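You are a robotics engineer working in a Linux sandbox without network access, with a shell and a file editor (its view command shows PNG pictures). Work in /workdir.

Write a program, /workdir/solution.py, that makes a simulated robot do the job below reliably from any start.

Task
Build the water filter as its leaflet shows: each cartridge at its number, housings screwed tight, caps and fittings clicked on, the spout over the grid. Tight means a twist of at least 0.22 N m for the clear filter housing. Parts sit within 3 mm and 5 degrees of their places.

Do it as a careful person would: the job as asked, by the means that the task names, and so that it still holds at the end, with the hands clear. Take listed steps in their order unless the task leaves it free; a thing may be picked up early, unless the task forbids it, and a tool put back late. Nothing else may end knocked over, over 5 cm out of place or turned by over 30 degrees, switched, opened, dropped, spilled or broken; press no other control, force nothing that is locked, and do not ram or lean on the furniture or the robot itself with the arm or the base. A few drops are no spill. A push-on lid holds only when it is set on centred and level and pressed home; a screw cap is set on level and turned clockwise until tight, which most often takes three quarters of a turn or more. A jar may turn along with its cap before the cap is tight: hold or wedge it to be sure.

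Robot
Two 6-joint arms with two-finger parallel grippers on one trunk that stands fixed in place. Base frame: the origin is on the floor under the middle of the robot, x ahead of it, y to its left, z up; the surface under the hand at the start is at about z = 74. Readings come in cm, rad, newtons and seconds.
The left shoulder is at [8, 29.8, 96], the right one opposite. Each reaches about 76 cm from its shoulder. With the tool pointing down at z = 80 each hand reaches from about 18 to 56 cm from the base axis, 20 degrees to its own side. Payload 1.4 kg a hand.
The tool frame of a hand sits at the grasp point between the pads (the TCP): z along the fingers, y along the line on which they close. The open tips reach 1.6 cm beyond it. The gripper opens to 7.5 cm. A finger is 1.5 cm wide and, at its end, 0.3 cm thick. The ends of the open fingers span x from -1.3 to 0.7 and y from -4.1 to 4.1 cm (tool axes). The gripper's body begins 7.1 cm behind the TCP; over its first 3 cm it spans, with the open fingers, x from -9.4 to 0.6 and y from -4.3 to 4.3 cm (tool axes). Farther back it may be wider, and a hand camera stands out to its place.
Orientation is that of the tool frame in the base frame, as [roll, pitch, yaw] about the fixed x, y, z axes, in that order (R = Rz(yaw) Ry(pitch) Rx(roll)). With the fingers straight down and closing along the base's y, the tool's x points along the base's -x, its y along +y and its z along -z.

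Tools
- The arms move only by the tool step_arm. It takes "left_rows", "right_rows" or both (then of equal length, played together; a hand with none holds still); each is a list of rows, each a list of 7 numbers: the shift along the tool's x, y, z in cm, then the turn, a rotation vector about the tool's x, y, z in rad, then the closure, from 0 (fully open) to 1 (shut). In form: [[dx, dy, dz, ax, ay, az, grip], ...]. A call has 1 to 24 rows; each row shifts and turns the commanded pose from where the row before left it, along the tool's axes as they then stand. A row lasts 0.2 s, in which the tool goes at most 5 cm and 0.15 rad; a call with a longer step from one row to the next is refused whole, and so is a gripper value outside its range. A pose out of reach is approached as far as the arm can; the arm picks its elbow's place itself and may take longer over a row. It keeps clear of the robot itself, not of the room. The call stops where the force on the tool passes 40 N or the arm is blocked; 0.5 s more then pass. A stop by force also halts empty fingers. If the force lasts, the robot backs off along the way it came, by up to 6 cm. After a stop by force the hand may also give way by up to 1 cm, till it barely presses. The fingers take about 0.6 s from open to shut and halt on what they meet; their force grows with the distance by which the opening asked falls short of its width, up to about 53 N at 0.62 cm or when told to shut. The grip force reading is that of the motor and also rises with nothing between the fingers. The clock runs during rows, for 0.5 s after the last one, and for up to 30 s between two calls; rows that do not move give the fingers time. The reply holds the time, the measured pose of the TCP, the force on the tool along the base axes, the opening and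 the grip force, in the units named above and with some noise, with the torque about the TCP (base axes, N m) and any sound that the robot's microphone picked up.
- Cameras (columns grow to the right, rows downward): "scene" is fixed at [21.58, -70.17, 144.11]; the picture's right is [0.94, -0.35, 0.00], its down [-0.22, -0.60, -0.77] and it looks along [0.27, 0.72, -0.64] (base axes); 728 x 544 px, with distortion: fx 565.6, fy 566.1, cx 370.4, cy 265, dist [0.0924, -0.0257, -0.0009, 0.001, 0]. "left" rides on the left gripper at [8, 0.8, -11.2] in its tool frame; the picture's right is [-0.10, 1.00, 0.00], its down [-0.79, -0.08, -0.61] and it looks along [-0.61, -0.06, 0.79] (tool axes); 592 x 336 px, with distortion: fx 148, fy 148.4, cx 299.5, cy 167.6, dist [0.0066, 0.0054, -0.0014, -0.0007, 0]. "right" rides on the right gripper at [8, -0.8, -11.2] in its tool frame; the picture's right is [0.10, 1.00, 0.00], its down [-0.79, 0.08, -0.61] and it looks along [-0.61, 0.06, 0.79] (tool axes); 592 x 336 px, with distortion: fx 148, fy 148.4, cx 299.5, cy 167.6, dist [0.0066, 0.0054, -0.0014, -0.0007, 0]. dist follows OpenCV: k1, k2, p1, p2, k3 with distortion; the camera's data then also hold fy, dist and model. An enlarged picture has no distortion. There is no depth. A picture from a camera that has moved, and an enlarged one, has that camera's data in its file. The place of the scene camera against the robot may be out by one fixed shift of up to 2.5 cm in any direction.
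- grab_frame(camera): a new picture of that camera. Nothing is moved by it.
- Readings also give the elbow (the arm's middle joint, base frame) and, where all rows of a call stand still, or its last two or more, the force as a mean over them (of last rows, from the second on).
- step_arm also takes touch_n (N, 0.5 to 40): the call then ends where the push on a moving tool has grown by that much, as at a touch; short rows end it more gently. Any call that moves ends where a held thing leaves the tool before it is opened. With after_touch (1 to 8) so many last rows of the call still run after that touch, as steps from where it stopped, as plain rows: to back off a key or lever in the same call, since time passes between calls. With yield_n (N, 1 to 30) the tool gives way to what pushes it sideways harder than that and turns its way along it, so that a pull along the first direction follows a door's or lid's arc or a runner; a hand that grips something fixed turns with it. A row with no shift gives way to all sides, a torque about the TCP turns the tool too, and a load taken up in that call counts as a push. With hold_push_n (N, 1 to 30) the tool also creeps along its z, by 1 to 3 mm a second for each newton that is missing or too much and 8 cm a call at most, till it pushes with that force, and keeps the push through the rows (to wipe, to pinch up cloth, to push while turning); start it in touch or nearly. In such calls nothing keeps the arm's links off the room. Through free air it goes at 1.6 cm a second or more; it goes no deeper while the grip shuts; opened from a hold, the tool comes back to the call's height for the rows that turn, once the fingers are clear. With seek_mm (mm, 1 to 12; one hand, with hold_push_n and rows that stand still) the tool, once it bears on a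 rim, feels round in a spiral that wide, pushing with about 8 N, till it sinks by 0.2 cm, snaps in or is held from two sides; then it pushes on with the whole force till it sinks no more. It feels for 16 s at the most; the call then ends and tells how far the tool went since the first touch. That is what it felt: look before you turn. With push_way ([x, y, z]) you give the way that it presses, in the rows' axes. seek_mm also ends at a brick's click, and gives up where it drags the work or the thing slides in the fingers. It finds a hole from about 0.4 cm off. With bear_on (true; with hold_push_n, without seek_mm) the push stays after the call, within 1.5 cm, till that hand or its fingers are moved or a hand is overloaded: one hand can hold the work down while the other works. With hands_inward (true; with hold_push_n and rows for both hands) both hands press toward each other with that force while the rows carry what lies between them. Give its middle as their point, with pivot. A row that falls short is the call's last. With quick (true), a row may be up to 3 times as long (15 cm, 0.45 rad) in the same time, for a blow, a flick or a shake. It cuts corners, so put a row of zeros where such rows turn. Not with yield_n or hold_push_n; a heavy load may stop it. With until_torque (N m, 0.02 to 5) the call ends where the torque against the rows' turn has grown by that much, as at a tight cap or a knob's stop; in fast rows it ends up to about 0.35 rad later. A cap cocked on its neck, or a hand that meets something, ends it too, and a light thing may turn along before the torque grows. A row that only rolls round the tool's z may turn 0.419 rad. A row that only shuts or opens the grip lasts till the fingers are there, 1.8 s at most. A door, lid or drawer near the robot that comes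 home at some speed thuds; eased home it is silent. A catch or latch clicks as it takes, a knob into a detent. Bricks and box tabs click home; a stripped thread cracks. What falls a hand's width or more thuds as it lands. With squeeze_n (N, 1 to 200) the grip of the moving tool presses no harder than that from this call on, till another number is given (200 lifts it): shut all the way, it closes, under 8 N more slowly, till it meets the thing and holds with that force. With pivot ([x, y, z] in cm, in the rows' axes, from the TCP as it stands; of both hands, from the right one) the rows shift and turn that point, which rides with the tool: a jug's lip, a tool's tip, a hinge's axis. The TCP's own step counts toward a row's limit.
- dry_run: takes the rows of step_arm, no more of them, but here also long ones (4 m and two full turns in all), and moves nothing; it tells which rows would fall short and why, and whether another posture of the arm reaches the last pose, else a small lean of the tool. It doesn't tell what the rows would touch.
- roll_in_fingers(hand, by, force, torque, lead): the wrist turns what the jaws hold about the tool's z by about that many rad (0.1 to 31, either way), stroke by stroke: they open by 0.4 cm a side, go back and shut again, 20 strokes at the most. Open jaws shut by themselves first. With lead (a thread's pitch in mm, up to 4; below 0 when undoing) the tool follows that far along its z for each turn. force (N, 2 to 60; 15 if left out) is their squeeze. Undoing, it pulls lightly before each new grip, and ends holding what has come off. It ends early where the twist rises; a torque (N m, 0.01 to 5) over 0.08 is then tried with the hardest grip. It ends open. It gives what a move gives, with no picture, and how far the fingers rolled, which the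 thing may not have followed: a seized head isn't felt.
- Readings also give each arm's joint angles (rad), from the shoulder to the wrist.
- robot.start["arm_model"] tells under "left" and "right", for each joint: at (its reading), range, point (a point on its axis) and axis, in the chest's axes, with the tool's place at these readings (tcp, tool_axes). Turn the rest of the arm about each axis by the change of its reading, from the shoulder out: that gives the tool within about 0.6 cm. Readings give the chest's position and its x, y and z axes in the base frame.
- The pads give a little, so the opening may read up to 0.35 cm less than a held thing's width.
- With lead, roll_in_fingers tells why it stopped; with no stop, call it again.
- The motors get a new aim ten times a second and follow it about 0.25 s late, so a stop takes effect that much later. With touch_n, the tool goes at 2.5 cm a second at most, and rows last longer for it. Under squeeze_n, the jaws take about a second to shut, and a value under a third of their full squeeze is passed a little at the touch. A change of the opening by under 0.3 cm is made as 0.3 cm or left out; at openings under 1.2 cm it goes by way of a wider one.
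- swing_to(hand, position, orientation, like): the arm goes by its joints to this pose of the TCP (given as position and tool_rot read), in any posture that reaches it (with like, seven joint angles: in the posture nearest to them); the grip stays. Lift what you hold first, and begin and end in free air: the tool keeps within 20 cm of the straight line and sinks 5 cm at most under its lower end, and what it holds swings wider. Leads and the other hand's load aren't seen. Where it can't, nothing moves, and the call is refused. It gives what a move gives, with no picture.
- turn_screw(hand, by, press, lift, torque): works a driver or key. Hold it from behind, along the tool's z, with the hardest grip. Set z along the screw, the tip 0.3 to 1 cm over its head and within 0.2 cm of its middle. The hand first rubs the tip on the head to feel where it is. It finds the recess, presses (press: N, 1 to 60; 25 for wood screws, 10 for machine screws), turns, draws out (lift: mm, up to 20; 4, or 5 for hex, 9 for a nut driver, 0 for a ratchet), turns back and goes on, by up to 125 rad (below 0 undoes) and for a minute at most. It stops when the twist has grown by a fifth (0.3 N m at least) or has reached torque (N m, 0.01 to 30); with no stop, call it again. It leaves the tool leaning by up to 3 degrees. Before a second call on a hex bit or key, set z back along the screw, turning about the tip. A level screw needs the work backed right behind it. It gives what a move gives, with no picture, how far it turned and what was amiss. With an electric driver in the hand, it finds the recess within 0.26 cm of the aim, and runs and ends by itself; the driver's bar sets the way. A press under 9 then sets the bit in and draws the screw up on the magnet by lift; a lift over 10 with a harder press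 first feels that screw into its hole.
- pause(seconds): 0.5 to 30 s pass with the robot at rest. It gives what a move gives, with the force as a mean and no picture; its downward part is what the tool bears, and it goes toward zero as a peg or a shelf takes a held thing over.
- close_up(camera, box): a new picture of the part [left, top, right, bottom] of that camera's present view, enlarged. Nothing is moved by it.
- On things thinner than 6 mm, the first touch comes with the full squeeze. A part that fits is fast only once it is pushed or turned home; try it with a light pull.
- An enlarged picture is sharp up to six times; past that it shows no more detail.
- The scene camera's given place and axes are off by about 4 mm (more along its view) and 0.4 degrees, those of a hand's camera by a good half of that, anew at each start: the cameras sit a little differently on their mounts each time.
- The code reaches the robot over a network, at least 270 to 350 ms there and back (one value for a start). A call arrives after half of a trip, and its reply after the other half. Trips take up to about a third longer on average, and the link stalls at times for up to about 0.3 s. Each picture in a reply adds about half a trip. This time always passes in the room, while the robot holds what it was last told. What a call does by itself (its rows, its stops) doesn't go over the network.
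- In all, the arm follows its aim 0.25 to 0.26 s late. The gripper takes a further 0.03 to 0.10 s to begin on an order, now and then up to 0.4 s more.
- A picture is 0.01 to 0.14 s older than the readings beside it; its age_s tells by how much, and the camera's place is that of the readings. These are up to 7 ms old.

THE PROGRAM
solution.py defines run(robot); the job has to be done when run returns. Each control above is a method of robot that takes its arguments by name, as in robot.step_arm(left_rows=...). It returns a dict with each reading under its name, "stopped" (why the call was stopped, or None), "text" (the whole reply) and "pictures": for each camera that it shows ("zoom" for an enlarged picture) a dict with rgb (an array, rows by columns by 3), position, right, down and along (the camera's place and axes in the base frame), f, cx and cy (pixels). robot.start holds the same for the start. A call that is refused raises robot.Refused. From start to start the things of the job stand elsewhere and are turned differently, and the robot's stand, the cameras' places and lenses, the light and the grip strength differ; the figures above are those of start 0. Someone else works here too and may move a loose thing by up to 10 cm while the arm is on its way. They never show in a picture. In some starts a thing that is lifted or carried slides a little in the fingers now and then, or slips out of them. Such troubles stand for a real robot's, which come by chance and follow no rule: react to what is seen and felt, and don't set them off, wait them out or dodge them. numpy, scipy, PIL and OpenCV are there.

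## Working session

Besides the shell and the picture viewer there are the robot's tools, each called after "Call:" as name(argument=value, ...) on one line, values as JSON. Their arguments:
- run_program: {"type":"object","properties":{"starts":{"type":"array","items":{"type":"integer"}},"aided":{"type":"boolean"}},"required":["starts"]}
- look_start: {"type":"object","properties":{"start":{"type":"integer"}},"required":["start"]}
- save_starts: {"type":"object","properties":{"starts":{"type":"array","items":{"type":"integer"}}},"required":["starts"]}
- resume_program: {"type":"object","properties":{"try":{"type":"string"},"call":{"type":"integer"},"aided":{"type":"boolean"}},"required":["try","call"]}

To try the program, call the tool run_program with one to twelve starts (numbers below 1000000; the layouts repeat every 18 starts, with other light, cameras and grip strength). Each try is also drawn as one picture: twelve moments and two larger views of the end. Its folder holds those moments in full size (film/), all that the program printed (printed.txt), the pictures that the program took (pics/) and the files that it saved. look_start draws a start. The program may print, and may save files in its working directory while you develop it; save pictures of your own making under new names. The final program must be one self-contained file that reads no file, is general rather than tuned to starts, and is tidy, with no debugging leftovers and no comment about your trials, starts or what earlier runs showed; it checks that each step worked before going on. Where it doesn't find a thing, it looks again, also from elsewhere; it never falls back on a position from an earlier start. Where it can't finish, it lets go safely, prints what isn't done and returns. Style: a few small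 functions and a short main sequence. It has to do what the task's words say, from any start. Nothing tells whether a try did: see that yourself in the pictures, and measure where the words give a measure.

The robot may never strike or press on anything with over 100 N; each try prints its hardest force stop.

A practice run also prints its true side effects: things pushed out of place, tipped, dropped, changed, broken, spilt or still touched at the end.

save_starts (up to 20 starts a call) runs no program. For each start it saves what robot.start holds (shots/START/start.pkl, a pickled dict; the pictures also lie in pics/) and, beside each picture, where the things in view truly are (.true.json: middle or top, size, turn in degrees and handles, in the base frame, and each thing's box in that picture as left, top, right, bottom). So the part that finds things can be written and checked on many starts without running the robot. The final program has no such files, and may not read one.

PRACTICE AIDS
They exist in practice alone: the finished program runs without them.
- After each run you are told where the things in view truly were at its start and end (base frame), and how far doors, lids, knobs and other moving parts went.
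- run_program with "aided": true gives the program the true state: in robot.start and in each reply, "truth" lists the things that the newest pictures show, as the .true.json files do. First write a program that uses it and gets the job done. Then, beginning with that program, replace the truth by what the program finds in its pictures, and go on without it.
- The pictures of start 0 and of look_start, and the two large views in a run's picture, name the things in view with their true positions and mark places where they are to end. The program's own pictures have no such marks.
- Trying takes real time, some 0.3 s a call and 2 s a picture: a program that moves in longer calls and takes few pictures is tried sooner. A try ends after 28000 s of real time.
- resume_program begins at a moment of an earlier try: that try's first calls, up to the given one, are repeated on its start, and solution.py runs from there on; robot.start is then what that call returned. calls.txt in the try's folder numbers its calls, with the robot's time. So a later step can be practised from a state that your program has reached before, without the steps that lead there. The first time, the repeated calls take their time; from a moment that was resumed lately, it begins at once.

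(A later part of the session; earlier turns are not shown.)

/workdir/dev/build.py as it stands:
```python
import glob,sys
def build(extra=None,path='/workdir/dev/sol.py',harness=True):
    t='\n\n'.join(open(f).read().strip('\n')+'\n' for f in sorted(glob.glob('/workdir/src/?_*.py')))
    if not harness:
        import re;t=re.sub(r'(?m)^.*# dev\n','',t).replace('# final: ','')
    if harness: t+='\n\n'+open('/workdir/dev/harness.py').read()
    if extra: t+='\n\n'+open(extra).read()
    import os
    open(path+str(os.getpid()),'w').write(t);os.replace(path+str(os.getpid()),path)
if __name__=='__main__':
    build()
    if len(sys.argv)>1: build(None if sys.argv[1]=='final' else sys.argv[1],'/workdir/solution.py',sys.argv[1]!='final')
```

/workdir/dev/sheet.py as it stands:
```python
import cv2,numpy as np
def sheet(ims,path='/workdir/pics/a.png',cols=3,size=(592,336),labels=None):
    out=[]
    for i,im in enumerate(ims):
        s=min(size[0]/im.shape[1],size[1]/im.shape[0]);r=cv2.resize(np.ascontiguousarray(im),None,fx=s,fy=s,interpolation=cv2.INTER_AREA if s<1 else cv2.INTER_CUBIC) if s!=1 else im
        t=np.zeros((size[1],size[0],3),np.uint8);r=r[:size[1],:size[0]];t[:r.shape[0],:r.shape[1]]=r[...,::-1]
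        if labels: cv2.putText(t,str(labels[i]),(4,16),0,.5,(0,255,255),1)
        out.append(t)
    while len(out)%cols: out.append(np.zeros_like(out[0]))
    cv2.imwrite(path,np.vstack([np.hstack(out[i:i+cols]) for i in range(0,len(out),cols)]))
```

```bash
cd /workdir; cat src/d_vision.py src/f_finding.py src/g_calibration.py
```

```text
# ---------------------------------------------------------------- fitting shapes to pictures

EDGE_ERROR = 3  # pixels; large, since neighbouring points of an edge err alike


def raw_tints(rgb):
    """Per pixel: log of red and of blue over green, and log brightness."""
    level = np.log(cv2.GaussianBlur(rgb.astype(np.float32), (0, 0), .7) + 6)
    return np.dstack([level[..., 0] - level[..., 1], level[..., 2] - level[..., 1], level.mean(2)])


def table_tint(tints, guess=None):
    """The tint of the green table: the commonest one near the guess, or else near the greenest."""
    tints = tints[tints[..., 2] > 4.3]
    if guess is None:
        likely = tints[norm(tints[:, :2] - (-.16, -.1), axis=1) < .25]
        guess = np.median(likely[np.argsort(likely[:, :2].sum(1))[:len(likely) // 5]], axis=0)
    for width in (.06, .04, .03):
        near = norm(tints[:, :2] - guess[:2], axis=1) < width
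        guess = np.median(tints[near], axis=0) if near.sum() > 2000 else guess
    return guess


class View:
    """A picture without distortion, the pose of its camera and the bodies that may be in the way."""

    def __init__(self, picture, camera, blockers=(), table=None):
        self.rgb, self.camera, self.blockers, self.table = picture['rgb'], camera, list(blockers), table
        self.focal, self.centre = picture['f'], np.array([picture['cx'], picture['cy']])
        self.size = np.array(self.rgb.shape[1::-1])

    @cached_property
    def smooth(self):
        return cv2.GaussianBlur(np.sqrt(self.rgb + np.float32(15)), (0, 0), .8)

    @cached_property
    def tints(self):
        """The tints, with the table at (0, 0, 0)."""
        tints = raw_tints(self.rgb)
        return tints - table_tint(tints, self.table)

    def colouring(self, kind, known):
        """Two planes: how much each pixel has the kind's colour, and 0 where known bodies hide or resemble it."""
        free = np.zeros(self.rgb.shape[:2], np.uint8)
        free[1:-1, 1:-1] = 1
        for body in [*self.blockers, *known]:
            for solid in body.shape.solids:
                counts = body in self.blockers or np.ptp(solid.points[:, 2]) > 5 or kind.resembles(solid.colour)
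                if counts and (apply(inv(self.camera) @ body.frame, solid.points)[:, 2] > .5).all():
                    cv2.fillConvexPoly(free, cv2.convexHull(self.pixels(body.frame, solid.points).astype(np.int32)), 0)
        free = cv2.erode(free, np.ones((3, 3))).astype(np.float32)
        return np.dstack([kind.likeness(self.tints) * free, free])

    def pixels(self, frames, points):
        seen = apply(inv(self.camera) @ frames, points)
        return seen[..., :2] / np.maximum(seen[..., 2:], .1) * self.focal + self.centre

    def extent(self, shape, frame):
        """How large the shape shows, as far as it is in the picture."""
        at = self.pixels(frame, shape.skin)
        return at.std(0).mean() * ((at > 3) & (at < self.size - 4)).all(1).mean() ** 3

    def among(self, bodies):
        """The same view, with more bodies in the way."""
        view = copy(self)
        view.smooth, view.blockers = self.smooth, [*self.blockers, *bodies]
        return view

    def outline(self, shape, frame):
        """The edge points of the shape that the picture should show, and their normals in the picture."""
        eye = self.camera[:3, 3]
        points, ways = shape.outline(apply(inv(frame), [eye])[0], frame[2, :3])
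        at = self.pixels(frame, points)
        shown = ((at > 3) & (at < self.size - 4)).all(1)
        for body, margin in [(Body(shape, frame), -.03), *((body, .07) for body in self.blockers)]:
            shown[shown] = ~body.hides(apply(frame, points[shown]), eye, margin)
        ways = unit(self.pixels(frame, points + .01 * ways) - at)
        return points[shown], (ways[:, ::-1] * (1, -1))[shown]

    def grain(self, blur):
        """At each pixel, how strongly edges nearby run one way, as a vector of twice their normal's angle."""
        image = cv2.GaussianBlur(self.smooth, (0, 0), 1)
        gx, gy = (cv2.Sobel(image, -1, *order, scale=1 / 8) for order in ((1, 0), (0, 1)))
        xx, yy, xy = (gx * gx).sum(2), (gy * gy).sum(2), (gx * gy).sum(2)
        return cv2.GaussianBlur(np.dstack([xx - yy, 2 * xy]) / (xx + yy + .06)[..., None], (0, 0), blur)

    def edges_near(self, at, normals, reach):
        """For each pixel the offset along its normal to the likeliest edge within reach, and a weight."""
        steps = np.arange(-reach - 1, reach + 2)
        lines = at[:, None] + normals[:, None] * steps[:, None]
        profile = sum(sample(self.smooth, lines + (normals[:, ::-1] * (side, -side))[:, None]) for side in (-2, 0, 2))
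        slope = norm(profile[:, 2:] - profile[:, :-2], axis=2) / 3
        left, mid, right = slope[:, :-2], slope[:, 1:-1], slope[:, 2:]
        peaks = mid * ((mid >= left) & (mid > right))
        best = np.arange(len(at)), (np.sqrt(peaks) * np.exp(-(steps[2:-2] / reach) ** 2)).argmax(1)
        shift = (left - right)[best] / np.minimum(2 * (left - 2 * mid + right)[best], -1e-6)
        return steps[2:-2][best[1]] + np.clip(shift, -1, 1), np.clip(peaks[best] / .4 - .5, 0, 1)


def sample(image, at):
    at = at.astype(np.float32)
    return cv2.remap(image, at[..., 0], at[..., 1], cv2.INTER_LINEAR, borderMode=cv2.BORDER_REPLICATE)


class Fit:
    """A pose refined on the edges in pictures. support: the share of the outline found; certainty: its information."""

    def __init__(self, views, shape, frame, guess, spread, reaches=(7, 5, 4, 3)):
        self.frame, self.support, self.found = frame, 0, 0
        self.certainty = prior = inv(spread @ spread.T)
        for reach in reaches:
            sights = [(view, *view.outline(shape, self.frame)) for view in views]
            sights = [self.match(*sight, reach) for sight in sights if len(sight[1]) >= 12]
            if not sights:
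                return
            weights = np.concatenate([sight[-1] for sight in sights])
            for _ in range(4):
                misses, slopes = map(np.concatenate, zip(*(self.misses(*sight[:-1]) for sight in sights)))
                weighted = slopes.T * weights / (EDGE_ERROR * (1 + (3 * misses / reach) ** 2)) ** 2
                self.certainty = weighted @ slopes + prior
                pull = weighted @ misses - prior @ log(inv(guess) @ self.frame)
                self.frame = self.frame @ exp(np.linalg.solve(self.certainty, pull))
        self.found = (weights * np.exp(-(misses / 1.5) ** 2)).sum()
        self.support = self.found / len(misses)

    def match(self, view, points, normals, reach):
        at = view.pixels(self.frame, points)
        offsets, weights = view.edges_near(at, normals, reach)
        return view, points, normals, at + normals * offsets[:, None], weights

    def misses(self, view, points, normals, edges):
        """How far each point is from its edge, and how it moves toward it with a twist of the frame."""
        relative = inv(view.camera) @ self.frame
        seen = apply(relative, points)
        pull = np.c_[normals, -(normals * seen[:, :2]).sum(1) / seen[:, 2]] * view.focal / seen[:, 2:]
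        pull = pull @ relative[:3, :3]
        return ((edges - view.pixels(self.frame, points)) * normals).sum(1), np.c_[pull, np.cross(points, pull)]


def locate(views, shape, guess, spread):
    """The best fit of the shape near the guess; spread holds the twists by which the guess may be out."""
    fits = [Fit(views, shape, guess, guess, spread)]
    frames, marks = guess @ exp(RANDOM.normal(size=(1500, spread.shape[1])) @ spread.T), []
    for view in views:
        points, normals = view.outline(shape, guess)
        if len(points) >= 12:
            some = RANDOM.permutation(len(points))[:150]
            nx, ny = normals[some].T
            blur = view.pixels(frames, points[some]).std(0).mean()
            marks.append((view, points[some], np.c_[nx * nx - ny * ny, 2 * nx * ny], blur))
    if marks:
        for coarseness, keep, size in ((1 / 7, 10, .4), (0, 6, .15)):
            grains = [view.grain(max(2, blur * coarseness)) for view, _, _, blur in marks]

            def score(trials):
                return sum((sample(grain, view.pixels(trials, points)) * doubled).sum((1, 2))
                           for grain, (view, points, doubled, _) in zip(grains, marks))

            frames, _ = climb(score, frames[np.argsort(-score(frames))[:keep]], spread * size, rounds=4)
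        fits += [Fit(views, shape, frame, guess, spread) for frame in frames[:3]]
    return max(fits, key=lambda fit: fit.found * fit.support)
# ---------------------------------------------------------------- finding things

CONVINCING = .23  # the merit of a fit that needs no second search


def resting(kind, frame, shift, turn):
    """The twists by which a thing that rests on something may be off this pose."""
    upright = inv(frame) @ pose(apply(frame, [kind.middle])[0])
    return doubt(upright, (shift, shift, .1 + 4 * kind.wobble), (kind.wobble, kind.wobble, turn))


def guesses(kind, colourings, base, low, high):
    """Poses in which the kind's colour, as all views see it, fills its shape and fades round it."""
    cell = max(.25, (np.prod(high - low) / 3e5) ** (1 / 3))
    grid = np.stack(np.meshgrid(*(np.arange(a, b, cell) for a, b in zip(low, high)), indexing='ij'), -1)
    total = sum(sample(colouring, view.pixels(np.eye(4), grid.reshape(len(grid), -1, 3)))
                for view, colouring in colourings.items())
    volume = (total[..., 0] / (total[..., 1] + .5)).reshape(grid.shape[:3])

    def score(frames):
        inside, around = (ndimage.map_coordinates(volume, (apply(frames, points) - low).T / cell, order=1)
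                          for points in kind.probes)
        return inside.mean(0) - 2 * (around ** 2.5).mean(0)

    stride = max(1, int(kind.radius / 6 / cell))
    heat = ndimage.uniform_filter(volume.max(2), int(1.5 * kind.radius / cell))[::stride, ::stride]
    places = grid[::stride, ::stride, 0].reshape(-1, 3)[np.argsort(-heat, None)[:1200]]
    places[:, 2] = TABLE + BASE_HEIGHT * over_base(base, places)
    found = []
    for rest in kind.rests:
        turns = [0] if len(kind.twins) > 2 and abs(rest[2, 2]) > .9 else circle(24)
        frames = (pose(places)[:, None] @ spin('z', turns) @ rest).reshape(-1, 4, 4)
        frames = distinct(kind, frames[np.argsort(-score(frames))[:300]], kind.radius / 3, 14)
        found += zip(*climb(score, frames, np.array([resting(kind, f, cell * stride, .1) for f in frames]), 4, 30))
    return distinct(kind, [frame for frame, _ in sorted(found, key=lambda pair: -pair[1])], .5, 30)


def distinct(kind, frames, gap, count):
    """The first of these poses that are at least gap apart."""
    frames, chosen = np.array(frames), []
    while len(frames) and len(chosen) < count:
        chosen.append(frames[0])
        frames = frames[kind.apart(frames[0], frames) > gap]
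    return np.array(chosen)


def overlap(kind, frame, colourings):
    """How much more of its colour there is within the thing's silhouette at this pose than round it, up to 1."""
    body, within, around = Body(kind, frame), np.array([0., 5.]), np.array([0., 5.])
    points = apply(frame, np.random.default_rng(0).uniform(kind.low - 1.2, kind.high + 1.2, (500, 3)))
    for view in best_views(kind, frame, colourings):
        eye = view.camera[:3, 3]
        inside, near = (body.hides(2 * points - eye, eye, margin) for margin in (0, 1))
        values = sample(colourings[view], view.pixels(np.eye(4), points[None]))[0]
        within += inside @ values + (0, .1 * inside.sum())
        around += (near & ~inside) @ values
    within, around = within[0] / within[1], around[0] / around[1]
    return max(within - around, 0) / (within + .25)


def best_views(kind, frame, views):
    return sorted(views, key=lambda view: -view.extent(kind, frame))[:4]


def find(kind, views, known, middle, reach):
    """The best fit of a thing of this kind within reach of a point of the table, apart from the known bodies.

    The first of those is the base.
    """
    height = min(apply(kind.rests, kind.points)[..., 2].max() + BASE_HEIGHT, 13)
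    colourings = {view: view.colouring(kind, known) for view in views}

    def fitted(frame):
        chosen = [view.among(known) for view in best_views(kind, frame, views)]
        spread = resting(kind, frame, .3 + kind.radius / 25, .1)
        each = [locate(some, kind, frame, spread) for some in ([chosen] if len(views) > 2 else zip(chosen))]
        fit = max(each, key=lambda fit: fit.found * fit.support)
        fit.support, fit.overlap = np.mean([fit.support for fit in each]), overlap(kind, fit.frame, colourings)
        free = gaps(apply(fit.frame, kind.skin)[:, None], 0, known, TABLE - 1) > 0
        fit.merit = fit.support * fit.overlap * free.mean()
        return fit

    fits = []
    while len(fits) < 10 and not any(fit.merit > CONVINCING for fit in fits):
        frames = guesses(kind, colourings, known[0].frame, np.r_[middle - reach, TABLE - 1],
                         np.r_[middle + reach, TABLE + height + 1.5])
        frames = sorted(frames, key=lambda frame: -overlap(kind, frame, colourings))
        upright = [frame for frame in frames if frame[2, 2] > .9]
        fits += map(fitted, distinct(kind, frames[:4] + upright[:1] + frames[4:], .8, 5))
        best = max(fits, key=lambda fit: fit.merit).frame
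        pivot = pose(Body(kind, best).middle)
        fits.append(fitted(pivot @ spin('z', PI) @ inv(pivot) @ best))
    return max(fits, key=lambda fit: fit.merit)


def find_all(kinds, views, base, ghosts):
    """A pose for each of these things; doubtful ones are looked for again once the others are known."""
    bodies, merits = {}, {}
    for index, kind in [*enumerate(kinds)] * 2:
        if merits.get(index, 0) < CONVINCING:
            bodies.pop(index, None)
            known = [base, *bodies.values(), *(ghost for ghost in ghosts if ghost.shape is kind)]
            fit = find(kind, views, known, base.frame[:2, 3] + (1, 3), np.array((27, 47)))
            bodies[index], merits[index] = Body(kind, fit.frame), fit.merit
            say('  stock', kind.name, bodies[index].middle.round(), 'up', fit.frame[2, 2], fit.support, fit.overlap)  # dev
    return [bodies[index].frame for index in range(len(kinds))]
# ---------------------------------------------------------------- calibration

def find_base(camera, box, base, reach, blockers=()):
    """The pose in which a roughly calibrated camera sees the base, within reach of where it is thought; or None."""
    view = camera.picture(box)
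    tint = view.tints
    white = (norm(tint[..., :2] - (.16, .1), axis=2) < .08) & (tint[..., 2] > -.1)
    white = cv2.GaussianBlur(white.astype(np.float32), (0, 0), 3)
    inner = np.array([(x, y, 0) for x in np.linspace(-7.5, 7.5, 6) for y in np.linspace(-12, 12, 8)])
    outer = np.array([(x, y, 0) for x in np.linspace(-12, 12, 7) for y in np.linspace(-16, 16, 9)
                      if abs(x) > 11 or abs(y) > 15])

    def score(frames):
        return sample(white, view.pixels(frames, inner)).mean(1) - sample(white, view.pixels(frames, outer)).mean(1)

    shifts = pose([(x, y, 0) for x in range(-reach, reach + 1, 2) for y in range(-reach, reach + 1, 2)])
    frames = (base.frame @ shifts[:, None] @ spin('z', np.linspace(-.6, .6, 7))).reshape(-1, 4, 4)
    frames, _ = climb(score, frames[np.argsort(-score(frames))[:40:5]], doubt(np.eye(4), (1, 1, 0), (0, 0, .1)))
    for frame in (frames[0], base.frame, *frames[1:4]):
        spread = np.hstack([doubt(inv(frame) @ camera.camera, 1, 4.5 / camera.lens['f']), doubt(np.eye(4), 1, .04)])
        close = camera.zoom(apply(frame, base.shape.points), 3, blockers)
        fit = locate([close], base.shape, frame, spread)
        fit = locate([close], base.shape, fit.frame, spread / 3)
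        trace('find base', fit, [close], base.shape, frame)  # dev
        if fit.support > .5 and fit.found > 200:
            return fit.frame
    return None


def sight_base(arm, base, shift, turn):
    """What one picture of the base tells about the arm: its angles, the base from the camera, and a weight."""
    view = arm.zoom(apply(base, BASE.points), 1 + 2 * shift)
    wrist = inv(base) @ arm.tool @ pose((-4, 0, -15))
    spread = doubt(wrist, shift, turn)
    fit = locate([view], BASE, base, spread)
    fit = fit if fit.support > .6 else locate([view], BASE, fit.frame, spread / 2)
    if fit.support < .55 or fit.found < 200:
        return None
    play = doubt(wrist, .08, .004)
    return arm, arm.bent, inv(arm.camera) @ fit.frame, inv(np.linalg.cholesky(inv(fit.certainty) + play @ play.T))


def adjust(arms, mounts, sights, base):
    """Sets the joint offsets, shoulder shift and camera mount that bring all sights to one base; gives that."""
    likely = np.r_[9, 9, 1, np.tile([.02, .02, .02, .05, .04, .04, .4, .3, .3, .05, .05, .1, .004, .004, .004], 2)]

    def misses(values):
        frame = pose((*values[:2], 0)) @ base @ spin('z', values[2])
        out = [values / likely]
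        for arm, own in zip(arms, values[3:].reshape(2, -1)):
            arm.offsets, arm.shift, arm.mount = own[:6], own[6:9], mounts[arm] @ exp(own[9:])
            mine = [sight[1:] for sight in sights if sight[0] is arm]
            if mine:
                angles, seen, weights = map(np.array, zip(*mine))
                error = log(inv(frame) @ arm.place(angles + arm.offsets) @ arm.mount @ seen)
                out.append((weights @ error[..., None]).ravel())
        return np.concatenate(out)

    values = least_squares(misses, np.zeros(len(likely)), x_scale=likely, loss='soft_l1', f_scale=3).x
    misses(values)
    return pose((*values[:2], 0)) @ base @ spin('z', values[2])


def calibrate(arms):
    """Finds the base, and calibrates both arms by looking at it from several postures; gives the base's pose."""
    base, sights, mounts = None, [], {arm: arm.mount for arm in arms}
    for arm in arms:
        arm.grip(FULL_OPENING)
        arm.follow([arm.solve(arm.over(arm.joints[0] * arm.side, 26, 103, .15))])
    for arm in arms:
        arm.follow([arm.solve(arm.parked)])
    for arm in arms:
        for x, y in [(46, 3) if base is None else base[:2, 3], (38, 10), (38, -8), (56, -8), (56, 10)]:
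            arm.follow([arm.solve(arm.overlook(x, y))])
            mount = arm.find_fingers()
            arm.mount = mounts[arm] = mounts[arm] if mount is None else mount
            seen = find_base(arm, [130, 0, 470, 193], Body(BASE, pose((48, 0, TABLE + BASE_HEIGHT))), 22)
            if seen is not None:
                break
        else:
            raise Setback('the base is not found')
        sights.append(sight_base(arm, seen, .2, .01))
        base = adjust(arms, mounts, [s for s in sights if s], level(seen, TABLE + BASE_HEIGHT) if base is None else base)
        for joints in calibration_postures(arm, base):
            arm.follow([joints])
            sights.append(sight_base(arm, base, .5, .025))
            base = adjust(arms, mounts, [s for s in sights if s], base)
        arm.follow([arm.solve(arm.parked)])
    say('sights', [s is not None for s in sights].count(True), base[:2, 3], log(base)[5])  # dev
    return base


def calibration_postures(arm, base):
    """Varied postures above all parts, in which the base lies in the free part of the picture."""
    count = 4000
    tools = np.array([arm.over(*values) for values in RANDOM.uniform((-1.1, 26, 96, 0, 0), (0, 52, 102, .8, 0), (400, 5))])
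    tools = (tools[:, None] @ exp(RANDOM.uniform(-1, 1, (400, count // 400, 6)) * (0, 0, 0, .5, 0, 1.4))).reshape(-1, 4, 4)
    joints = arm.solve(tools)
    at = View(arm.lens, np.eye(4)).pixels(inv(tools @ arm.mount) @ base, [(0, 0, 0)])[:, 0]
    behind = apply(inv(base), tools[:, :3, 3])[:, 0] > 0
    joints = joints[(arm.room(joints) > .1) & (abs(at - (300, 95)) < (70, 30)).all(1) & ~behind]
    chosen = [arm.joints]
    while len(chosen) < 6 and len(joints):
        chosen.append(joints[norm(joints[:, None] - chosen, axis=2).min(1).argmax()])
    return sorted(chosen[1:], key=lambda angles: angles[5])
```

```bash
cd /workdir; cat dev/xk.py; cat dev/tr.sh; cat dev/harness.py; ls runs | tail -20
```

```text
KEEP=True
grep -E "^==|SETBACK|plan|turn|swivel|push|misfit|down|grasp| at |room|tamp|stock.* 0\.[0-3]" /workdir/runs/$1/trace.txt | cut -c1-${2:-120}
import pickle,time,sys,resource
np.set_printoptions(precision=3,suppress=True,linewidth=200)
class Logged:
    def __init__(s,robot,first=0): s._r=robot;s.start=pickle.load(open('/workdir/shots/0/start.pkl','rb')) if RESUME else robot.start;s.Refused=robot.Refused;s.n=first;s.log=[];s.t=robot.start.get('time_s',0)
    def __getattr__(s,name):
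        f=getattr(s._r,name)
        def call(**k):
            s.n+=1;w=time.time();r=f(**k);WALL[name]=WALL.get(name,0)+time.time()-w;s.t=r.get('time_s',s.t)
            s.last=r;note_call(s.n,name,k,r);s.truth=r.get('truth') or getattr(s,'__dict__').get('truth')
            return r
        return call
def note_call(n,name,k,r):
    if name=='close_up': return
    h='left' if 'left_rows' in k else 'right';rows=k.get(h+'_rows',[])
    s=[l for l in r['text'].split('\n') if not l.startswith(('left_','right_','chest','time_s','left joints','right joints'))]
    with open('calls.log','a') as f: f.write(f"{n} {r.get('time_s')} {name} {h} rows {len(rows)} {({a:b for a,b in k.items() if 'rows' not in a and a!='push_way'})} p {r.get(h+'_position')} F {r.get(h+'_ft_force')} w {r.get(h+'_gripper_width')} {r.get('stopped')} | {' '.join(s)}\n")
def _named():
    return {id(v):k for k,v in globals().items() if k.isupper() and type(v).__name__ in('Shape','Kind') and k!='_'}|{id(v):f'CARTRIDGES[{i}]' for i,v in enumerate(CARTRIDGES)}
def save(path,obj):
    names=_named()
    class P(pickle.Pickler):
        def persistent_id(s,o):
            if isinstance(o,Logged): return 'robot'
            if isinstance(o,type) and o.__name__ in globals() and globals()[o.__name__] is o: return o.__name__
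            return names.get(id(o))
    with open(path,'wb') as f: P(f).dump(obj)
def load(path,robot=None):
    class U(pickle.Unpickler):
        def persistent_load(s,k): return robot if k=='robot' else eval(k)
    with open(path,'rb') as f: return U(f).load()
WALL={};T0=time.time();KEEP=False;RESUME=None;STOP=99;TRIES=4;LIMIT=110;SHOTS=[];LOG=[]
def say(*a):
    t=' '.join(str(np.round(x,2)) if isinstance(x,(float,np.ndarray,np.floating)) else str(x) for x in a);LOG.append(t)
    with open('trace.txt','a') as f: f.write(t+'\n')
def shot(view,items,label=''):
    im=view.rgb.copy()
    for shape,frame in items:
        P,n=view.outline(shape,frame)
        for u in view.pixels(frame,P): cv2.circle(im,tuple(int(a) for a in np.round(u*16)),14,(255,0,255),-1,cv2.LINE_AA,4)
    cv2.putText(im,f'{len(SHOTS)} {label}',(4,18),0,.6,(255,255,0),2);cv2.imwrite(f'shot{len(SHOTS):03d}.jpg',im[...,::-1]);SHOTS.append(label)
def trace(tag,*a):
    if a and isinstance(a[0],Fit):
        fit,views,shape,guess=a;m=apply(guess,[shape.middle])[0];d=apply(fit.frame,[shape.middle])[0]-m
        say(f'  {tag} #{len(SHOTS)} {getattr(shape,"name","")} sup {fit.support:.2f} n {fit.found:.0f}',*([f'ov {fit.overlap:.2f}'] if hasattr(fit,'overlap') else []),'d',np.round(d*10,1),'mm tilt',np.degrees(np.arccos(np.clip(fit.frame[:3,2]@guess[:3,2],-1,1))).round(1))
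        if KEEP:
            vs=[]
            for v in views:
                w=View.__new__(View);w.__dict__={k:x for k,x in v.__dict__.items() if k not in('smooth','tints')};vs.append(w)
            save(f'fit{len(SHOTS):03d}.pkl',(tag,vs,shape,guess,fit.frame))
        for v in views: shot(v,[(shape,fit.frame)],tag)
    else: say(' ',tag,*a)
def state(arm,goal=None):
    r=arm.reply;n=arm.name;s=[l for l in r['text'].split('\n') if not l.startswith(('left_','right_','chest','time_s','left joints','right joints','right_','left_'))]
    T=arm.tool@(arm.load.frame if arm.load else np.eye(4));d=[] if goal is None else ['off',np.round((T-goal)[:3,3]*10,1),np.degrees(T[:2,2]).round(1)]
    say('   c',arm.robot.n,'t',r['time_s'],*d,'F',r[n+'_ft_force'],'Tz',r[n+'_ft_torque'][2],'w',arm.opening,r[n+'_finger_force'],'|',*s)
def truth_of(robot,part):
    T=[x for x in robot.__dict__.get('truth') or [] if all(w in x['name'] for w in part.shape.name.split())]
    if not T: return None
    x=min(T,key=lambda x:norm(x['centre']-part.middle));return x['centre'],x['tilt'],x['yaw']
def checkpoint(bench,step,attempt,work):
    if work is make_room and not attempt: return
    say('==',STEPS.index(step),step.kind.name,attempt,'c',bench.arm.robot.n,'t',bench.arm.robot.t)
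    bench.base.shape.__dict__.pop('grid',None) if bench.base.shape is not BASE else 0
    say('   wall',round((time.time()-T0)/60,1),'cpu',round(time.process_time()/60,1),{k:round(v/60,1) for k,v in WALL.items()},'MB',resource.getrusage(0).ru_maxrss//1024)
    save(f'state{bench.arm.robot.n}.pkl',(bench,bench.arm.robot.n,STEPS.index(step)))
    if STEPS.index(step)>=STOP or attempt>=TRIES or time.time()-T0>LIMIT*60: raise SystemExit
def resumed(bench,left):
    if not RESUME: return False
    robot=bench.arm.robot;old,robot.n,i=load('/workdir/runs/'+RESUME,robot);bench.__dict__.update(old.__dict__);del left[:i];return True
def note_move(arm,before,goal,trail,count,options,stopped):
    with open('moves.txt','a') as f: f.write(' '.join(map(str,[arm.robot.n,arm.side,count,int('touch_n' in options),int('hold_push_n' in options),int(bool(stopped)),*np.r_[before,goal,arm.joints,trail,arm.aim-arm.angles].round(5)]))+'\n')
026_start5
027_start0
027_start17
027_start2
027_start5
028_start0
029_start0
030_start1
030_start15
030_start3
030_start4
030_start6
030_start9
031_start0
033_start0
033_start7
033_start9
034_start21
034_start28
034_start34
```

```bash
cd /workdir; bash dev/tr.sh runs/034_start21 170 | head -150
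```

```text
grep: /workdir/runs/runs/034_start21/trace.txt: No such file or directory
```

```bash
cd /workdir; bash dev/tr.sh 034_start21 150 | head -120
```

```text
  stock housing [51. 30. 77.] up 0.0 0.5 0.53
  stock spout [37. -6. 75.] up 0.01 0.58 0.57
  room elbow 2.79 inf
  plan left 12.81 2.97 station lean 21.0 19.0 w 3.05
   at [ 0.05 -1.12 -0.48] 
   grasp 3.02 3.05
== 0 ring 0 c 93 t 238.1
  plan left 4.13 2.42  lean 22.0 21.0 w 0.5
   at [ 0.01  1.48 -0.13] 
   grasp 0.5 0.5
  misfit [0.4  0.51 0.18 0.  ]
  misfit [0.41 0.51 0.15 0.  ]
== 1 ring 0 c 126 t 307.8
  plan right 4.24 2.0  lean 20.0 21.0 w 0.5
   at [1.43 0.44 0.75] 
   grasp 0.5 0.5
  misfit [0.32 0.5  0.59 0.  ]
  misfit [0.28 0.54 0.73 0.  ]
== 2 ring 0 c 159 t 371.2
  plan right 3.83 2.13  lean 7.0 7.0 w 0.5
   at [0.37 0.66 0.56] 
   grasp 0.47 0.5
  misfit [ 0.58 19.02 18.99  0.  ]
  misfit [ 0.58 19.04 18.8   0.  ]
!! SETBACK it does not sit right c 197
== 2 ring 1 c 203 t 456.4
  plan left 7.05 5.44  lean 26.0 7.0 w 0.5
   at [ 1.35 -1.57 -0.74] 
   grasp 0.0 0.5
!! SETBACK the fingers did not close on it c 210
== 2 ring 2 c 216 t 490.1
  plan left 5.99 4.06  lean 30.0 14.0 w 0.5
   at [ 1.58 -0.29  0.02] 
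   grasp 0.86 0.5
  misfit [ 0.34 13.7  11.12  0.  ]
   tamp [-5.91 -0.34  0.3 ] [-10.7, 9.3, 18.1] 0.18
  misfit [ 0.41 12.62  9.81  0.  ]
!! SETBACK it does not sit right c 263
== 2 ring 3 c 269 t 595.2
   tamp [ 1.88  0.82 -2.42] [-5.5, 7.5, 24.1] 0.01
  misfit [ 0.43 11.64  9.07  0.  ]
!! SETBACK it does not sit right c 284
== 2 ring 4 c 290 t 639.9
```

```bash
cd /workdir; bash dev/tr.sh 034_start34 150 | head -90;  bash dev/tr.sh 034_start28 150 | head -40
```

```text
  stock elbow [38.  7. 75.] up 0.07 0.6 0.65
  room housing 3.45 inf
  plan left 13.87 3.31 station lean 36.0 36.0 w 5.6
   at [-3.78 -0.2  -1.64] 
   grasp 5.67 5.6
!! SETBACK the arm did not get there c 88
== 9 housing 1 c 92 t 241.0
  room housing 3.37 inf
!! SETBACK the arm did not get there c 93
== 9 housing 2 c 99 t 253.4
  room housing 4.87 inf
  plan left 17.98 6.28 station lean 36.0 36.0 w 5.76
!! SETBACK the arm did not get there c 107
== 9 housing 3 c 113 t 309.1
  room housing 5.5 7.01
  room housing 3.33 4.01
  room housing 3.33 4.01
== 0 ring 0 c 113 t 309.1
  plan right 9.37 5.53  lean 49.0 49.0 w 0.5
   at [-1.58 -0.64  0.89] 
   grasp 0.59 0.5
  misfit [ 0.18 15.88 15.47  0.  ]
!! SETBACK there is no way to hold it c 147
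== 0 ring 1 c 153 t 393.1
!! SETBACK there is no way to hold it c 153
== 0 ring 2 c 158 t 400.7
   tamp [-5.35  1.07  0.24] [-3.4, -3.3, 7.0] 0.57
!! SETBACK it is not seen where it should be c 174
== 0 ring 3 c 180 t 444.7
   tamp [ 0.47  0.33 -1.59] [-6.4, 2.3, 13.4] 0.0
  misfit [0.67 0.21 0.19 0.  ]
== 1 ring 0 c 200 t 482.6
  plan right 5.71 3.02  lean 42.0 42.0 w 0.5
   at [-0.94 -0.29 -0.76] 
   grasp 0.56 0.5
  misfit [ 1.29 15.59 19.8   0.  ]
!! SETBACK there is no way to hold it c 234
== 1 ring 1 c 240 t 569.9
!! SETBACK there is no way to hold it c 240
== 1 ring 2 c 245 t 577.7
   tamp [-4.16 -0.01  0.28] [-5.7, -4.1, 9.4] 0.0
  misfit [2.61 4.23 1.37 0.  ]
!! SETBACK it does not sit right c 260
== 1 ring 3 c 266 t 622.3
!! SETBACK it is not seen where it should be c 272
== 1 ring 4 c 278 t 650.7
  stock housing [65. 34. 77.] up 0.01 0.6 0.5
  stock elbow [27. 15. 75.] up 0.05 0.58 0.65
  room housing 1.84 2.67
  room housing 1.84 2.67
  room housing 1.84 2.67
== 0 ring 0 c 78 t 150.3
  plan right 5.29 2.71  lean 35.0 35.0 w 0.5
   at [-0.68 -2.03 -0.36] 
   grasp 0.51 0.5
  misfit [ 0.08 16.8  16.58  0.  ]
!! SETBACK there is no way to hold it c 107
== 0 ring 1 c 117 t 251.8
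!! SETBACK there is no way to hold it c 117
== 0 ring 2 c 126 t 261.4
   tamp [-3.02  0.65  1.23] [-3.2, -1.8, 4.9] 0.1
  misfit [0.23 0.39 0.11 0.  ]
== 1 ring 0 c 141 t 288.3
  plan right 5.65 3.38  lean 9.0 21.0 w 0.5
   at [ 1.26 -0.54  0.63] 
   grasp 0.35 0.5
  misfit [ 0.24 14.93 12.77  0.  ]
!! SETBACK there is no way to hold it c 172
== 1 ring 1 c 182 t 365.7
!! SETBACK there is no way to hold it c 182
== 1 ring 2 c 191 t 375.2
   tamp [-5.1   0.74  0.11] [-5.7, -6.7, 12.0] 0.73
  misfit [ 0.33 11.59  9.5   0.  ]
!! SETBACK it does not sit right c 206
== 1 ring 3 c 216 t 419.2
   tamp [-8.05 -1.08  1.5 ] [4.5, 4.4, 2.1] 0.41
  misfit [0.35 0.08 0.12 0.  ]
== 2 ring 0 c 232 t 451.6
  plan right 4.69 2.89  lean 7.0 7.0 w 0.5
   at [-0.36 -0.99 -0.04] 
   grasp 0.43 0.5
  misfit [0.34 0.52 0.35 0.  ]
  misfit [0.35 0.52 0.3  0.  ]
== 3 white cartridge 0 c 260 t 510.2
  plan left 2.69 1.23  lean 7.0 7.0 w 3.8
   at [ 1.13  0.32 -0.84] 
```

```bash
cd /workdir; sed -n '/== 2 ring 0/,/== 2 ring 4/p' runs/034_start21/trace.txt | cut -c1-150; cat dev/show.py
```

```text
== 2 ring 0 c 159 t 371.2
   wall 8.4 cpu 2.8 {'step_arm': 3.7, 'close_up': 1.1} MB 357
  inspect #57 ring sup 0.92 n 419 ov 0.63 d [-4.2 -1.5  3.4] mm tilt 4.6
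  plan right 3.83 2.13  lean 7.0 7.0 w 0.5
  part0/1 #59 ring sup 0.92 n 377 d [-0.7  0.5 -1.3] mm tilt 0.5
   at [0.37 0.66 0.56] 
   grasp 0.47 0.5
  part0/1 #60 ring sup 0.90 n 271 d [-1.1 -0.8  1.2] mm tilt 2.8
  base by right #61  sup 0.76 n 1369 d [-3.8 -0.7 -2.4] mm tilt 0.5
  base by scene #63  sup 0.78 n 386 d [ 2.  -0.3  2.1] mm tilt 0.1
  part0/1 #64 ring sup 0.79 n 540 d [ 0.4  1.1 -1.1] mm tilt 4.3
   off 2 [ 2.85 -3.32 26.94] [ 4.   0.4 -0.7] c 176
  base by right #66  sup 0.76 n 1049 d [-0.1  1.5  2.7] mm tilt 0.5
  base by scene #68  sup 0.77 n 519 d [ 1.8 -1.   0.8] mm tilt 0.0
  part0/1 #69 ring sup 0.77 n 528 d [ 0.5 -0.2  0.5] mm tilt 0.6
   off 0 [-1.63 -1.52 -2.58] [-0.4 -0.5 -0.2] c 181
  base by right #71  sup 0.72 n 1263 d [-0.7  0.2  0.8] mm tilt 0.5
  base by scene #73  sup 0.73 n 633 d [ 2.8 -1.7  0.4] mm tilt 0.1
  part1/2 #74 ring sup 0.87 n 508 d [1.3 0.9 9.1] mm tilt 19.0
  misfit [ 0.58 19.02 18.99  0.  ]
  base by right #76  sup 0.76 n 1340 d [ 0.3 -0.   0.5] mm tilt 0.6
  base by scene #78  sup 0.72 n 639 d [ 2.8 -2.1  0.2] mm tilt 0.1
  part1/2 #79 ring sup 0.89 n 532 d [1.2 1.  9.2] mm tilt 18.8
  misfit [ 0.58 19.04 18.8   0.  ]
!! SETBACK it does not sit right c 197
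  find base #81  sup 0.79 n 1493 d [ 0.7 -2.4  0.9] mm tilt 0.0
== 2 ring 1 c 203 t 456.4
   wall 10.3 cpu 3.1 {'step_arm': 4.9, 'close_up': 1.5} MB 357
  plan left 7.05 5.44  lean 26.0 7.0 w 0.5
  part1/2 #82 ring sup 0.80 n 303 d [ 9.9 -6.6  8.8] mm tilt 2.1
   at [ 1.35 -1.57 -0.74] 
   grasp 0.0 0.5
!! SETBACK the fingers did not close on it c 210
  find base #83  sup 0.78 n 1490 d [ 1.1 -2.9  0. ] mm tilt 0.0
== 2 ring 2 c 216 t 490.1
   wall 10.7 cpu 3.1 {'step_arm': 5.2, 'close_up': 1.5} MB 357
  inspect #84 ring sup 0.77 n 298 ov 0.67 d [-8.2  4.6 -6.3] mm tilt 2.2
  plan left 5.99 4.06  lean 30.0 14.0 w 0.5
  part0/1 #86 ring sup 0.87 n 268 d [-0.7  1.1 -1.3] mm tilt 0.5
   at [ 1.58 -0.29  0.02] 
   grasp 0.86 0.5
  part0/1 #87 ring sup 0.69 n 246 d [-0.8 -0.2 -2.7] mm tilt 5.9
  base by left #88  sup 0.79 n 1086 d [ 2.2 -1.9  2.5] mm tilt 0.3
  base by scene #90  sup 0.77 n 350 d [-0.7  2.6 -3.2] mm tilt 0.1
  part0/1 #91 ring sup 0.80 n 574 d [ 0.5  2.8 -2.8] mm tilt 8.7
   off 2 [-7.48 -5.44 20.46] [5.8 4.3 0.4] c 234
  base by left #93  sup 0.79 n 905 d [ 0.   1.1 -1.7] mm tilt 0.3
  base by scene #95  sup 0.78 n 434 d [-0.8  1.3 -1.8] mm tilt 0.0
  part0/1 #96 ring sup 0.74 n 558 d [-0.6  0.1 -0.6] mm tilt 0.2
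   off 0 [ 1.14 -2.56  3.05] [-0.3 -0.4  0. ] c 240
  base by left #98  sup 0.77 n 1045 d [0.8 0.6 0.4] mm tilt 0.3
  base by scene #100  sup 0.75 n 593 d [-1.5  0.8 -3. ] mm tilt 0.1
  part0/1 #101 ring sup 0.86 n 395 d [-0.2 -0.2  7.9] mm tilt 11.1
  misfit [ 0.34 13.7  11.12  0.  ]
  base by left #103  sup 0.71 n 834 d [-1.7 -2.1 -1.3] mm tilt 0.3
  base by scene #105  sup 0.76 n 453 d [ 0.   2.9 -1.9] mm tilt 0.1
  part0/1 #106 ring sup 0.73 n 286 d [ 0.  -0.1 -0. ] mm tilt 0.4
   tamp [-5.91 -0.34  0.3 ] [-10.7, 9.3, 18.1] 0.18
  base by left #108  sup 0.70 n 777 d [-0.2 -1.2  0.2] mm tilt 0.4
  base by scene #110  sup 0.74 n 467 d [ 0.3  4.  -2.8] mm tilt 0.1
  part0/1 #111 ring sup 0.78 n 208 d [ 0.  -0.1  7.5] mm tilt 9.8
  misfit [ 0.41 12.62  9.81  0.  ]
!! SETBACK it does not sit right c 263
  find base #113  sup 0.81 n 1536 d [ 2.5 -4.2 -2.7] mm tilt 0.0
== 2 ring 3 c 269 t 595.2
   wall 12.8 cpu 3.5 {'step_arm': 6.6, 'close_up': 1.9} MB 357
  base by left #114  sup 0.64 n 1116 d [ 0.4 -1.8  1.6] mm tilt 0.2
  base by scene #116  sup 0.78 n 558 d [-0.7  2.2 -1.7] mm tilt 0.1
  part0/2 #117 ring sup 0.55 n 217 d [-0.1 -0.1  0. ] mm tilt 0.3
   tamp [ 1.88  0.82 -2.42] [-5.5, 7.5, 24.1] 0.01
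  base by left #119  sup 0.75 n 1258 d [-0.4 -0.7  0.8] mm tilt 0.4
  base by scene #121  sup 0.76 n 555 d [-0.4  3.  -2.9] mm tilt 0.1
  part0/1 #122 ring sup 0.93 n 314 d [ 0.  -0.1  6.9] mm tilt 9.1
  misfit [ 0.43 11.64  9.07  0.  ]
!! SETBACK it does not sit right c 284
  find base #124  sup 0.81 n 1540 d [ 2.8 -5.6 -3.4] mm tilt 0.0
== 2 ring 4 c 290 t 639.9
import sys,cv2,glob
sys.path.insert(0,'/workdir/dev');from sheet import sheet
d='/workdir/runs/'+sys.argv[1]
ids=[]
for a in sys.argv[2].split(','): ids+=list(range(int(a.split('-')[0]),int(a.split('-')[-1])+1))
w=int(sys.argv[3]) if len(sys.argv)>3 else 400
ims=[cv2.imread(f'{d}/shot{i:03d}.jpg') for i in ids];sheet([i[...,::-1] for i in ims if i is not None],cols=min(len(ims),1600//w),size=(w,int(w*.568)))
```

```bash
cd /workdir/dev; python show.py 034_start21 60,69,70,74,75,82,84,85,87,101,102,111,112,122,123,117 400; ls -la ../pics | head
```

```text
total 17684
drwxr-xr-x 2 agent agent    4096 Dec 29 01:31 .
drwxr-xr-x 9 agent agent    4096 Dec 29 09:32 ..
-rw-r--r-- 1 agent agent 1908670 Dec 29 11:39 a.png
-rw-r--r-- 1 agent agent 2507743 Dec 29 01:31 a1.png
-rw-r--r-- 1 agent agent 2558148 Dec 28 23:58 b.png
-rw-r--r-- 1 agent agent 3628144 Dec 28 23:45 ov0.png
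-rw-r--r-- 1 agent agent 3700842 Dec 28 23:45 ov1.png
-rw-r--r-- 1 agent agent 3785311 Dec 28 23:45 ov2.png
```

View /workdir/pics/a.png

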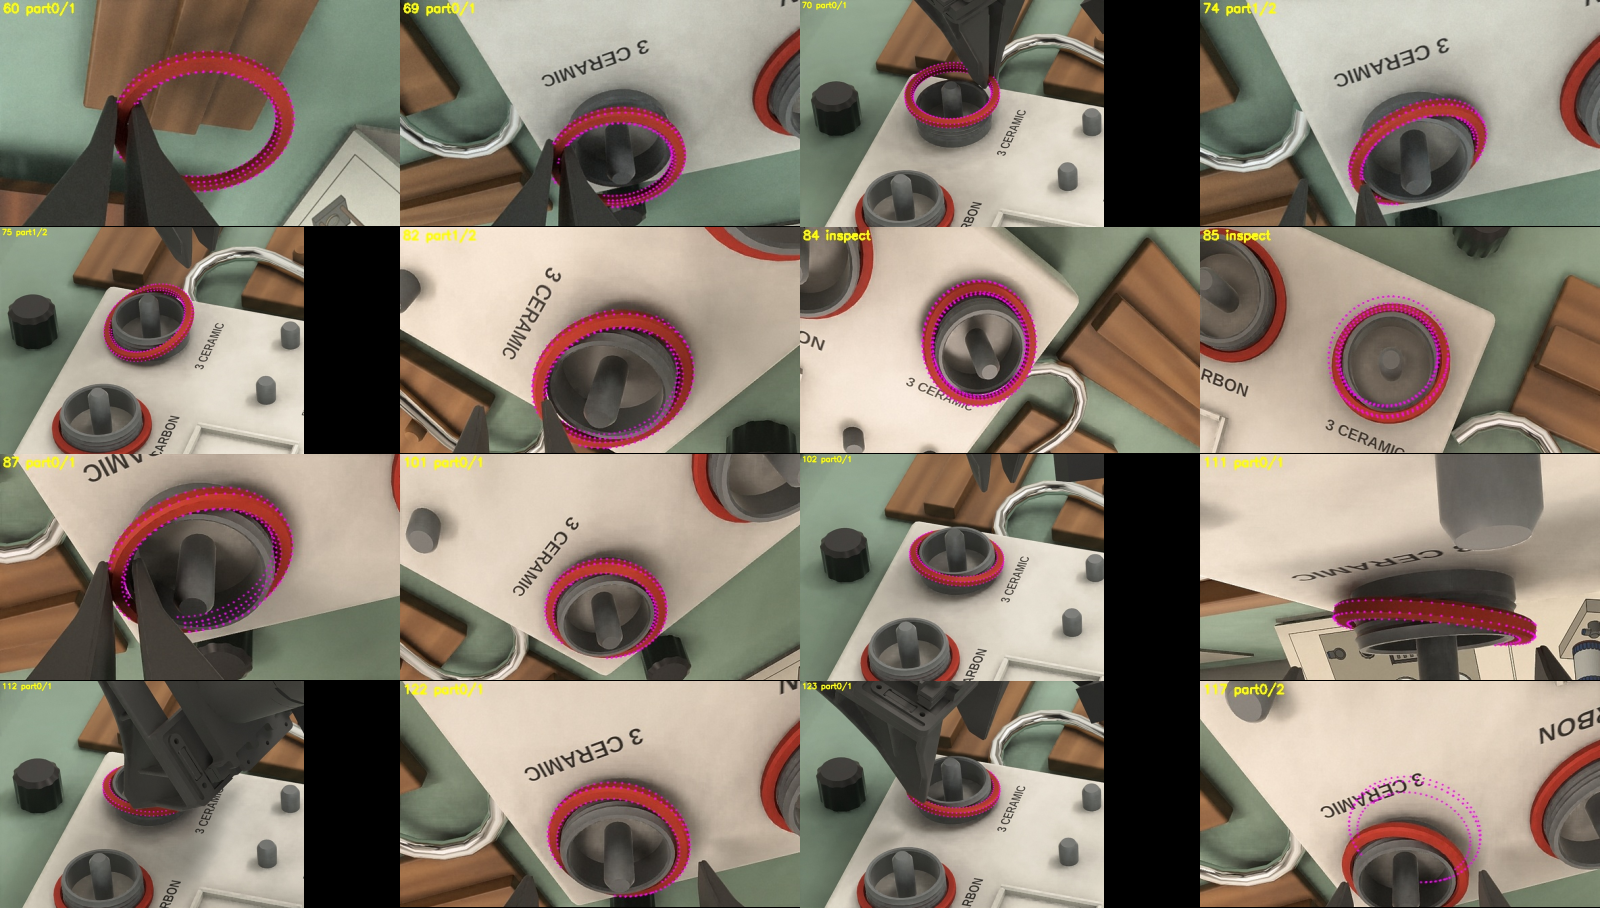

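```bash
cd /workdir; cat dev/dv.py | head -60; ls runs; for d in runs/0{19,2?,3?}_*; do n=$(grep -c "ring" $d/trace.txt 2>/dev/null); f=$(ls $d/fit*.pkl 2>/dev/null | wc -l); echo -n "$(basename $d):$n/$f "; done
```

```text
import os;os.environ["OMP_NUM_THREADS"]=os.environ["OPENBLAS_NUM_THREADS"]="1"
import sys,pickle,json,time;sys.path.insert(0,'/workdir/dev')
import build as _b;_b.build()
from sol import *
from sheet import sheet
np.set_printoptions(precision=3,suppress=True,linewidth=200)
def campose(p):
    T=np.eye(4);u,_,v=np.linalg.svd(np.array([p['right'],p['down'],p['along']]).T);T[:3,:3]=u@v;T[:3,3]=p['position'];return T
def toolof(r,hand):
    T=np.eye(4);T[:3,:3]=Rotation.from_euler('xyz',r[hand+'_tool_rot']).as_matrix();T[:3,3]=r[hand+'_position'];return T
def draw(view,items,z=1,im=None,col=(255,0,255)):
    im=cv2.resize(view.rgb,None,fx=z,fy=z,interpolation=cv2.INTER_CUBIC) if im is None else im
    for shape,frame in items:
        P,n=view.outline(shape,frame)
        for u in (view.pixels(frame,P)+.5)*z-.5: cv2.circle(im,tuple(int(a) for a in np.round(u*16)),11,col,-1,cv2.LINE_AA,4)
    return im
def truth(s):
    out={}
    for c in('scene','left','right'):
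        t=json.load(open(f'/workdir/shots/{s%18}/pics/000_{c}.true.json'));t=t if isinstance(t,list) else t.get('things',t)
        for x in t: out[tuple(x['centre'])]=x
    return list(out.values())
def rundir(s): return f'/workdir/runs/{"009" if s in (0,1,2,4,5,6,7,8) else "010"}_start{s}'
def survey(s):
    if isinstance(s,int):
        S=load(rundir(s)+'/survey.pkl')
        for i,v in enumerate(S['views']):
            tool=v.camera@inv(S['arms'][i>6].mount);v.blockers=[Body(FINGERS[k],tool@pose((0,k*3.75,0))) for k in(-1,1)]
        return S
    import glob
    d='/workdir/runs/'+s;f=sorted(glob.glob(d+'/state*.pkl'),key=lambda f:int(f.split('state')[-1][:-4]))[0];b,n,_=load(f)
    k=sum(1 for l in open(d+'/calls.txt') if 'close_up' in l and int(l.split()[0])<=n);fs=sorted(glob.glob(d+'/pics/*_zoom.json'),key=lambda f:int(f.split('/')[-1].split('_')[0]))[k-14:k];views=[]
    for i,f in enumerate(fs):
        p=json.load(open(f));p['rgb']=cv2.imread(f[:-4]+'png')[...,::-1].copy();a=b.arms[i>6];a.note(campose(p)@inv(a.stated_mount));a.opening=7.5;views.append(View(p,a.camera,a.hand()))
    return dict(arms=b.arms,base=b.base.frame,views=views)
def ortho(views,x0,x1,y0,y1,z,k=10,how='near'):
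    X,Y=np.meshgrid(np.arange(x1,x0,-1/k),np.arange(y1,y0,-1/k),indexing='ij');P=np.dstack([X,Y,X*0+z]);best=np.full(X.shape,-1.);im=np.zeros(X.shape+(3,),np.uint8)
    for v in views:
        at=v.pixels(np.eye(4),P);ok=((at>0)&(at<v.size-1)).all(-1);w=np.where(ok,unit(v.camera[:3,3]-P)[...,2],-2)
        c=sample(v.rgb,at);m=w>best;im[m]=c[m];best[m]=w[m]
    return im
View.table=Camera.table=None;Arm.mishaps=[];Arm.snapped=False
002_start0
003_start0
004_start0
004_start1
004_start4
005_start0
005_start1
006_start1
006_start10
007_start0
007_start15
008_start0
008_start15
009_start0
009_start1
009_start2
009_start3
009_start4
009_start5
009_start6
009_start7
009_start8
010_start10
010_start11
010_start12
010_start13
010_start14
010_start15
010_start16
010_start17
010_start3
010_start9
011_start17
012_start17
013_start17
014_start17
015_start17
016_start17
017_start17
018_start17
019_start17
020_start17
021_start17
022_start17
023_start17
024_start17
025_start17
026_start0
026_start17
026_start2
026_start5
027_start0
027_start17
027_start2
027_start5
028_start0
029_start0
030_start1
030_start15
030_start3
030_start4
030_start6
030_start9
031_start0
033_start0
033_start7
033_start9
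034_start21
034_start28
034_start34
019_start17:0/2 020_start17:0/71 021_start17:0/6 022_start17:0/26 023_start17:0/3 024_start17:0/0 025_start17:0/0 026_start0:32/73 026_start17:25/100 026_start2:52/89 026_start5:29/72 027_start0:41/313 027_start17:28/286 027_start2:28/45 027_start5:37/433 028_start0:/0 029_start0:1/0 030_start1:4/141 030_start15:72/235 030_start3:4/28 030_start4:20/213 030_start6:0/26 030_start9:4/61 031_start0:/0 033_start0:4/115 033_start7:4/142 033_start9:4/132 034_start21:43/82 034_start28:37/519 034_start34:33/62 
```

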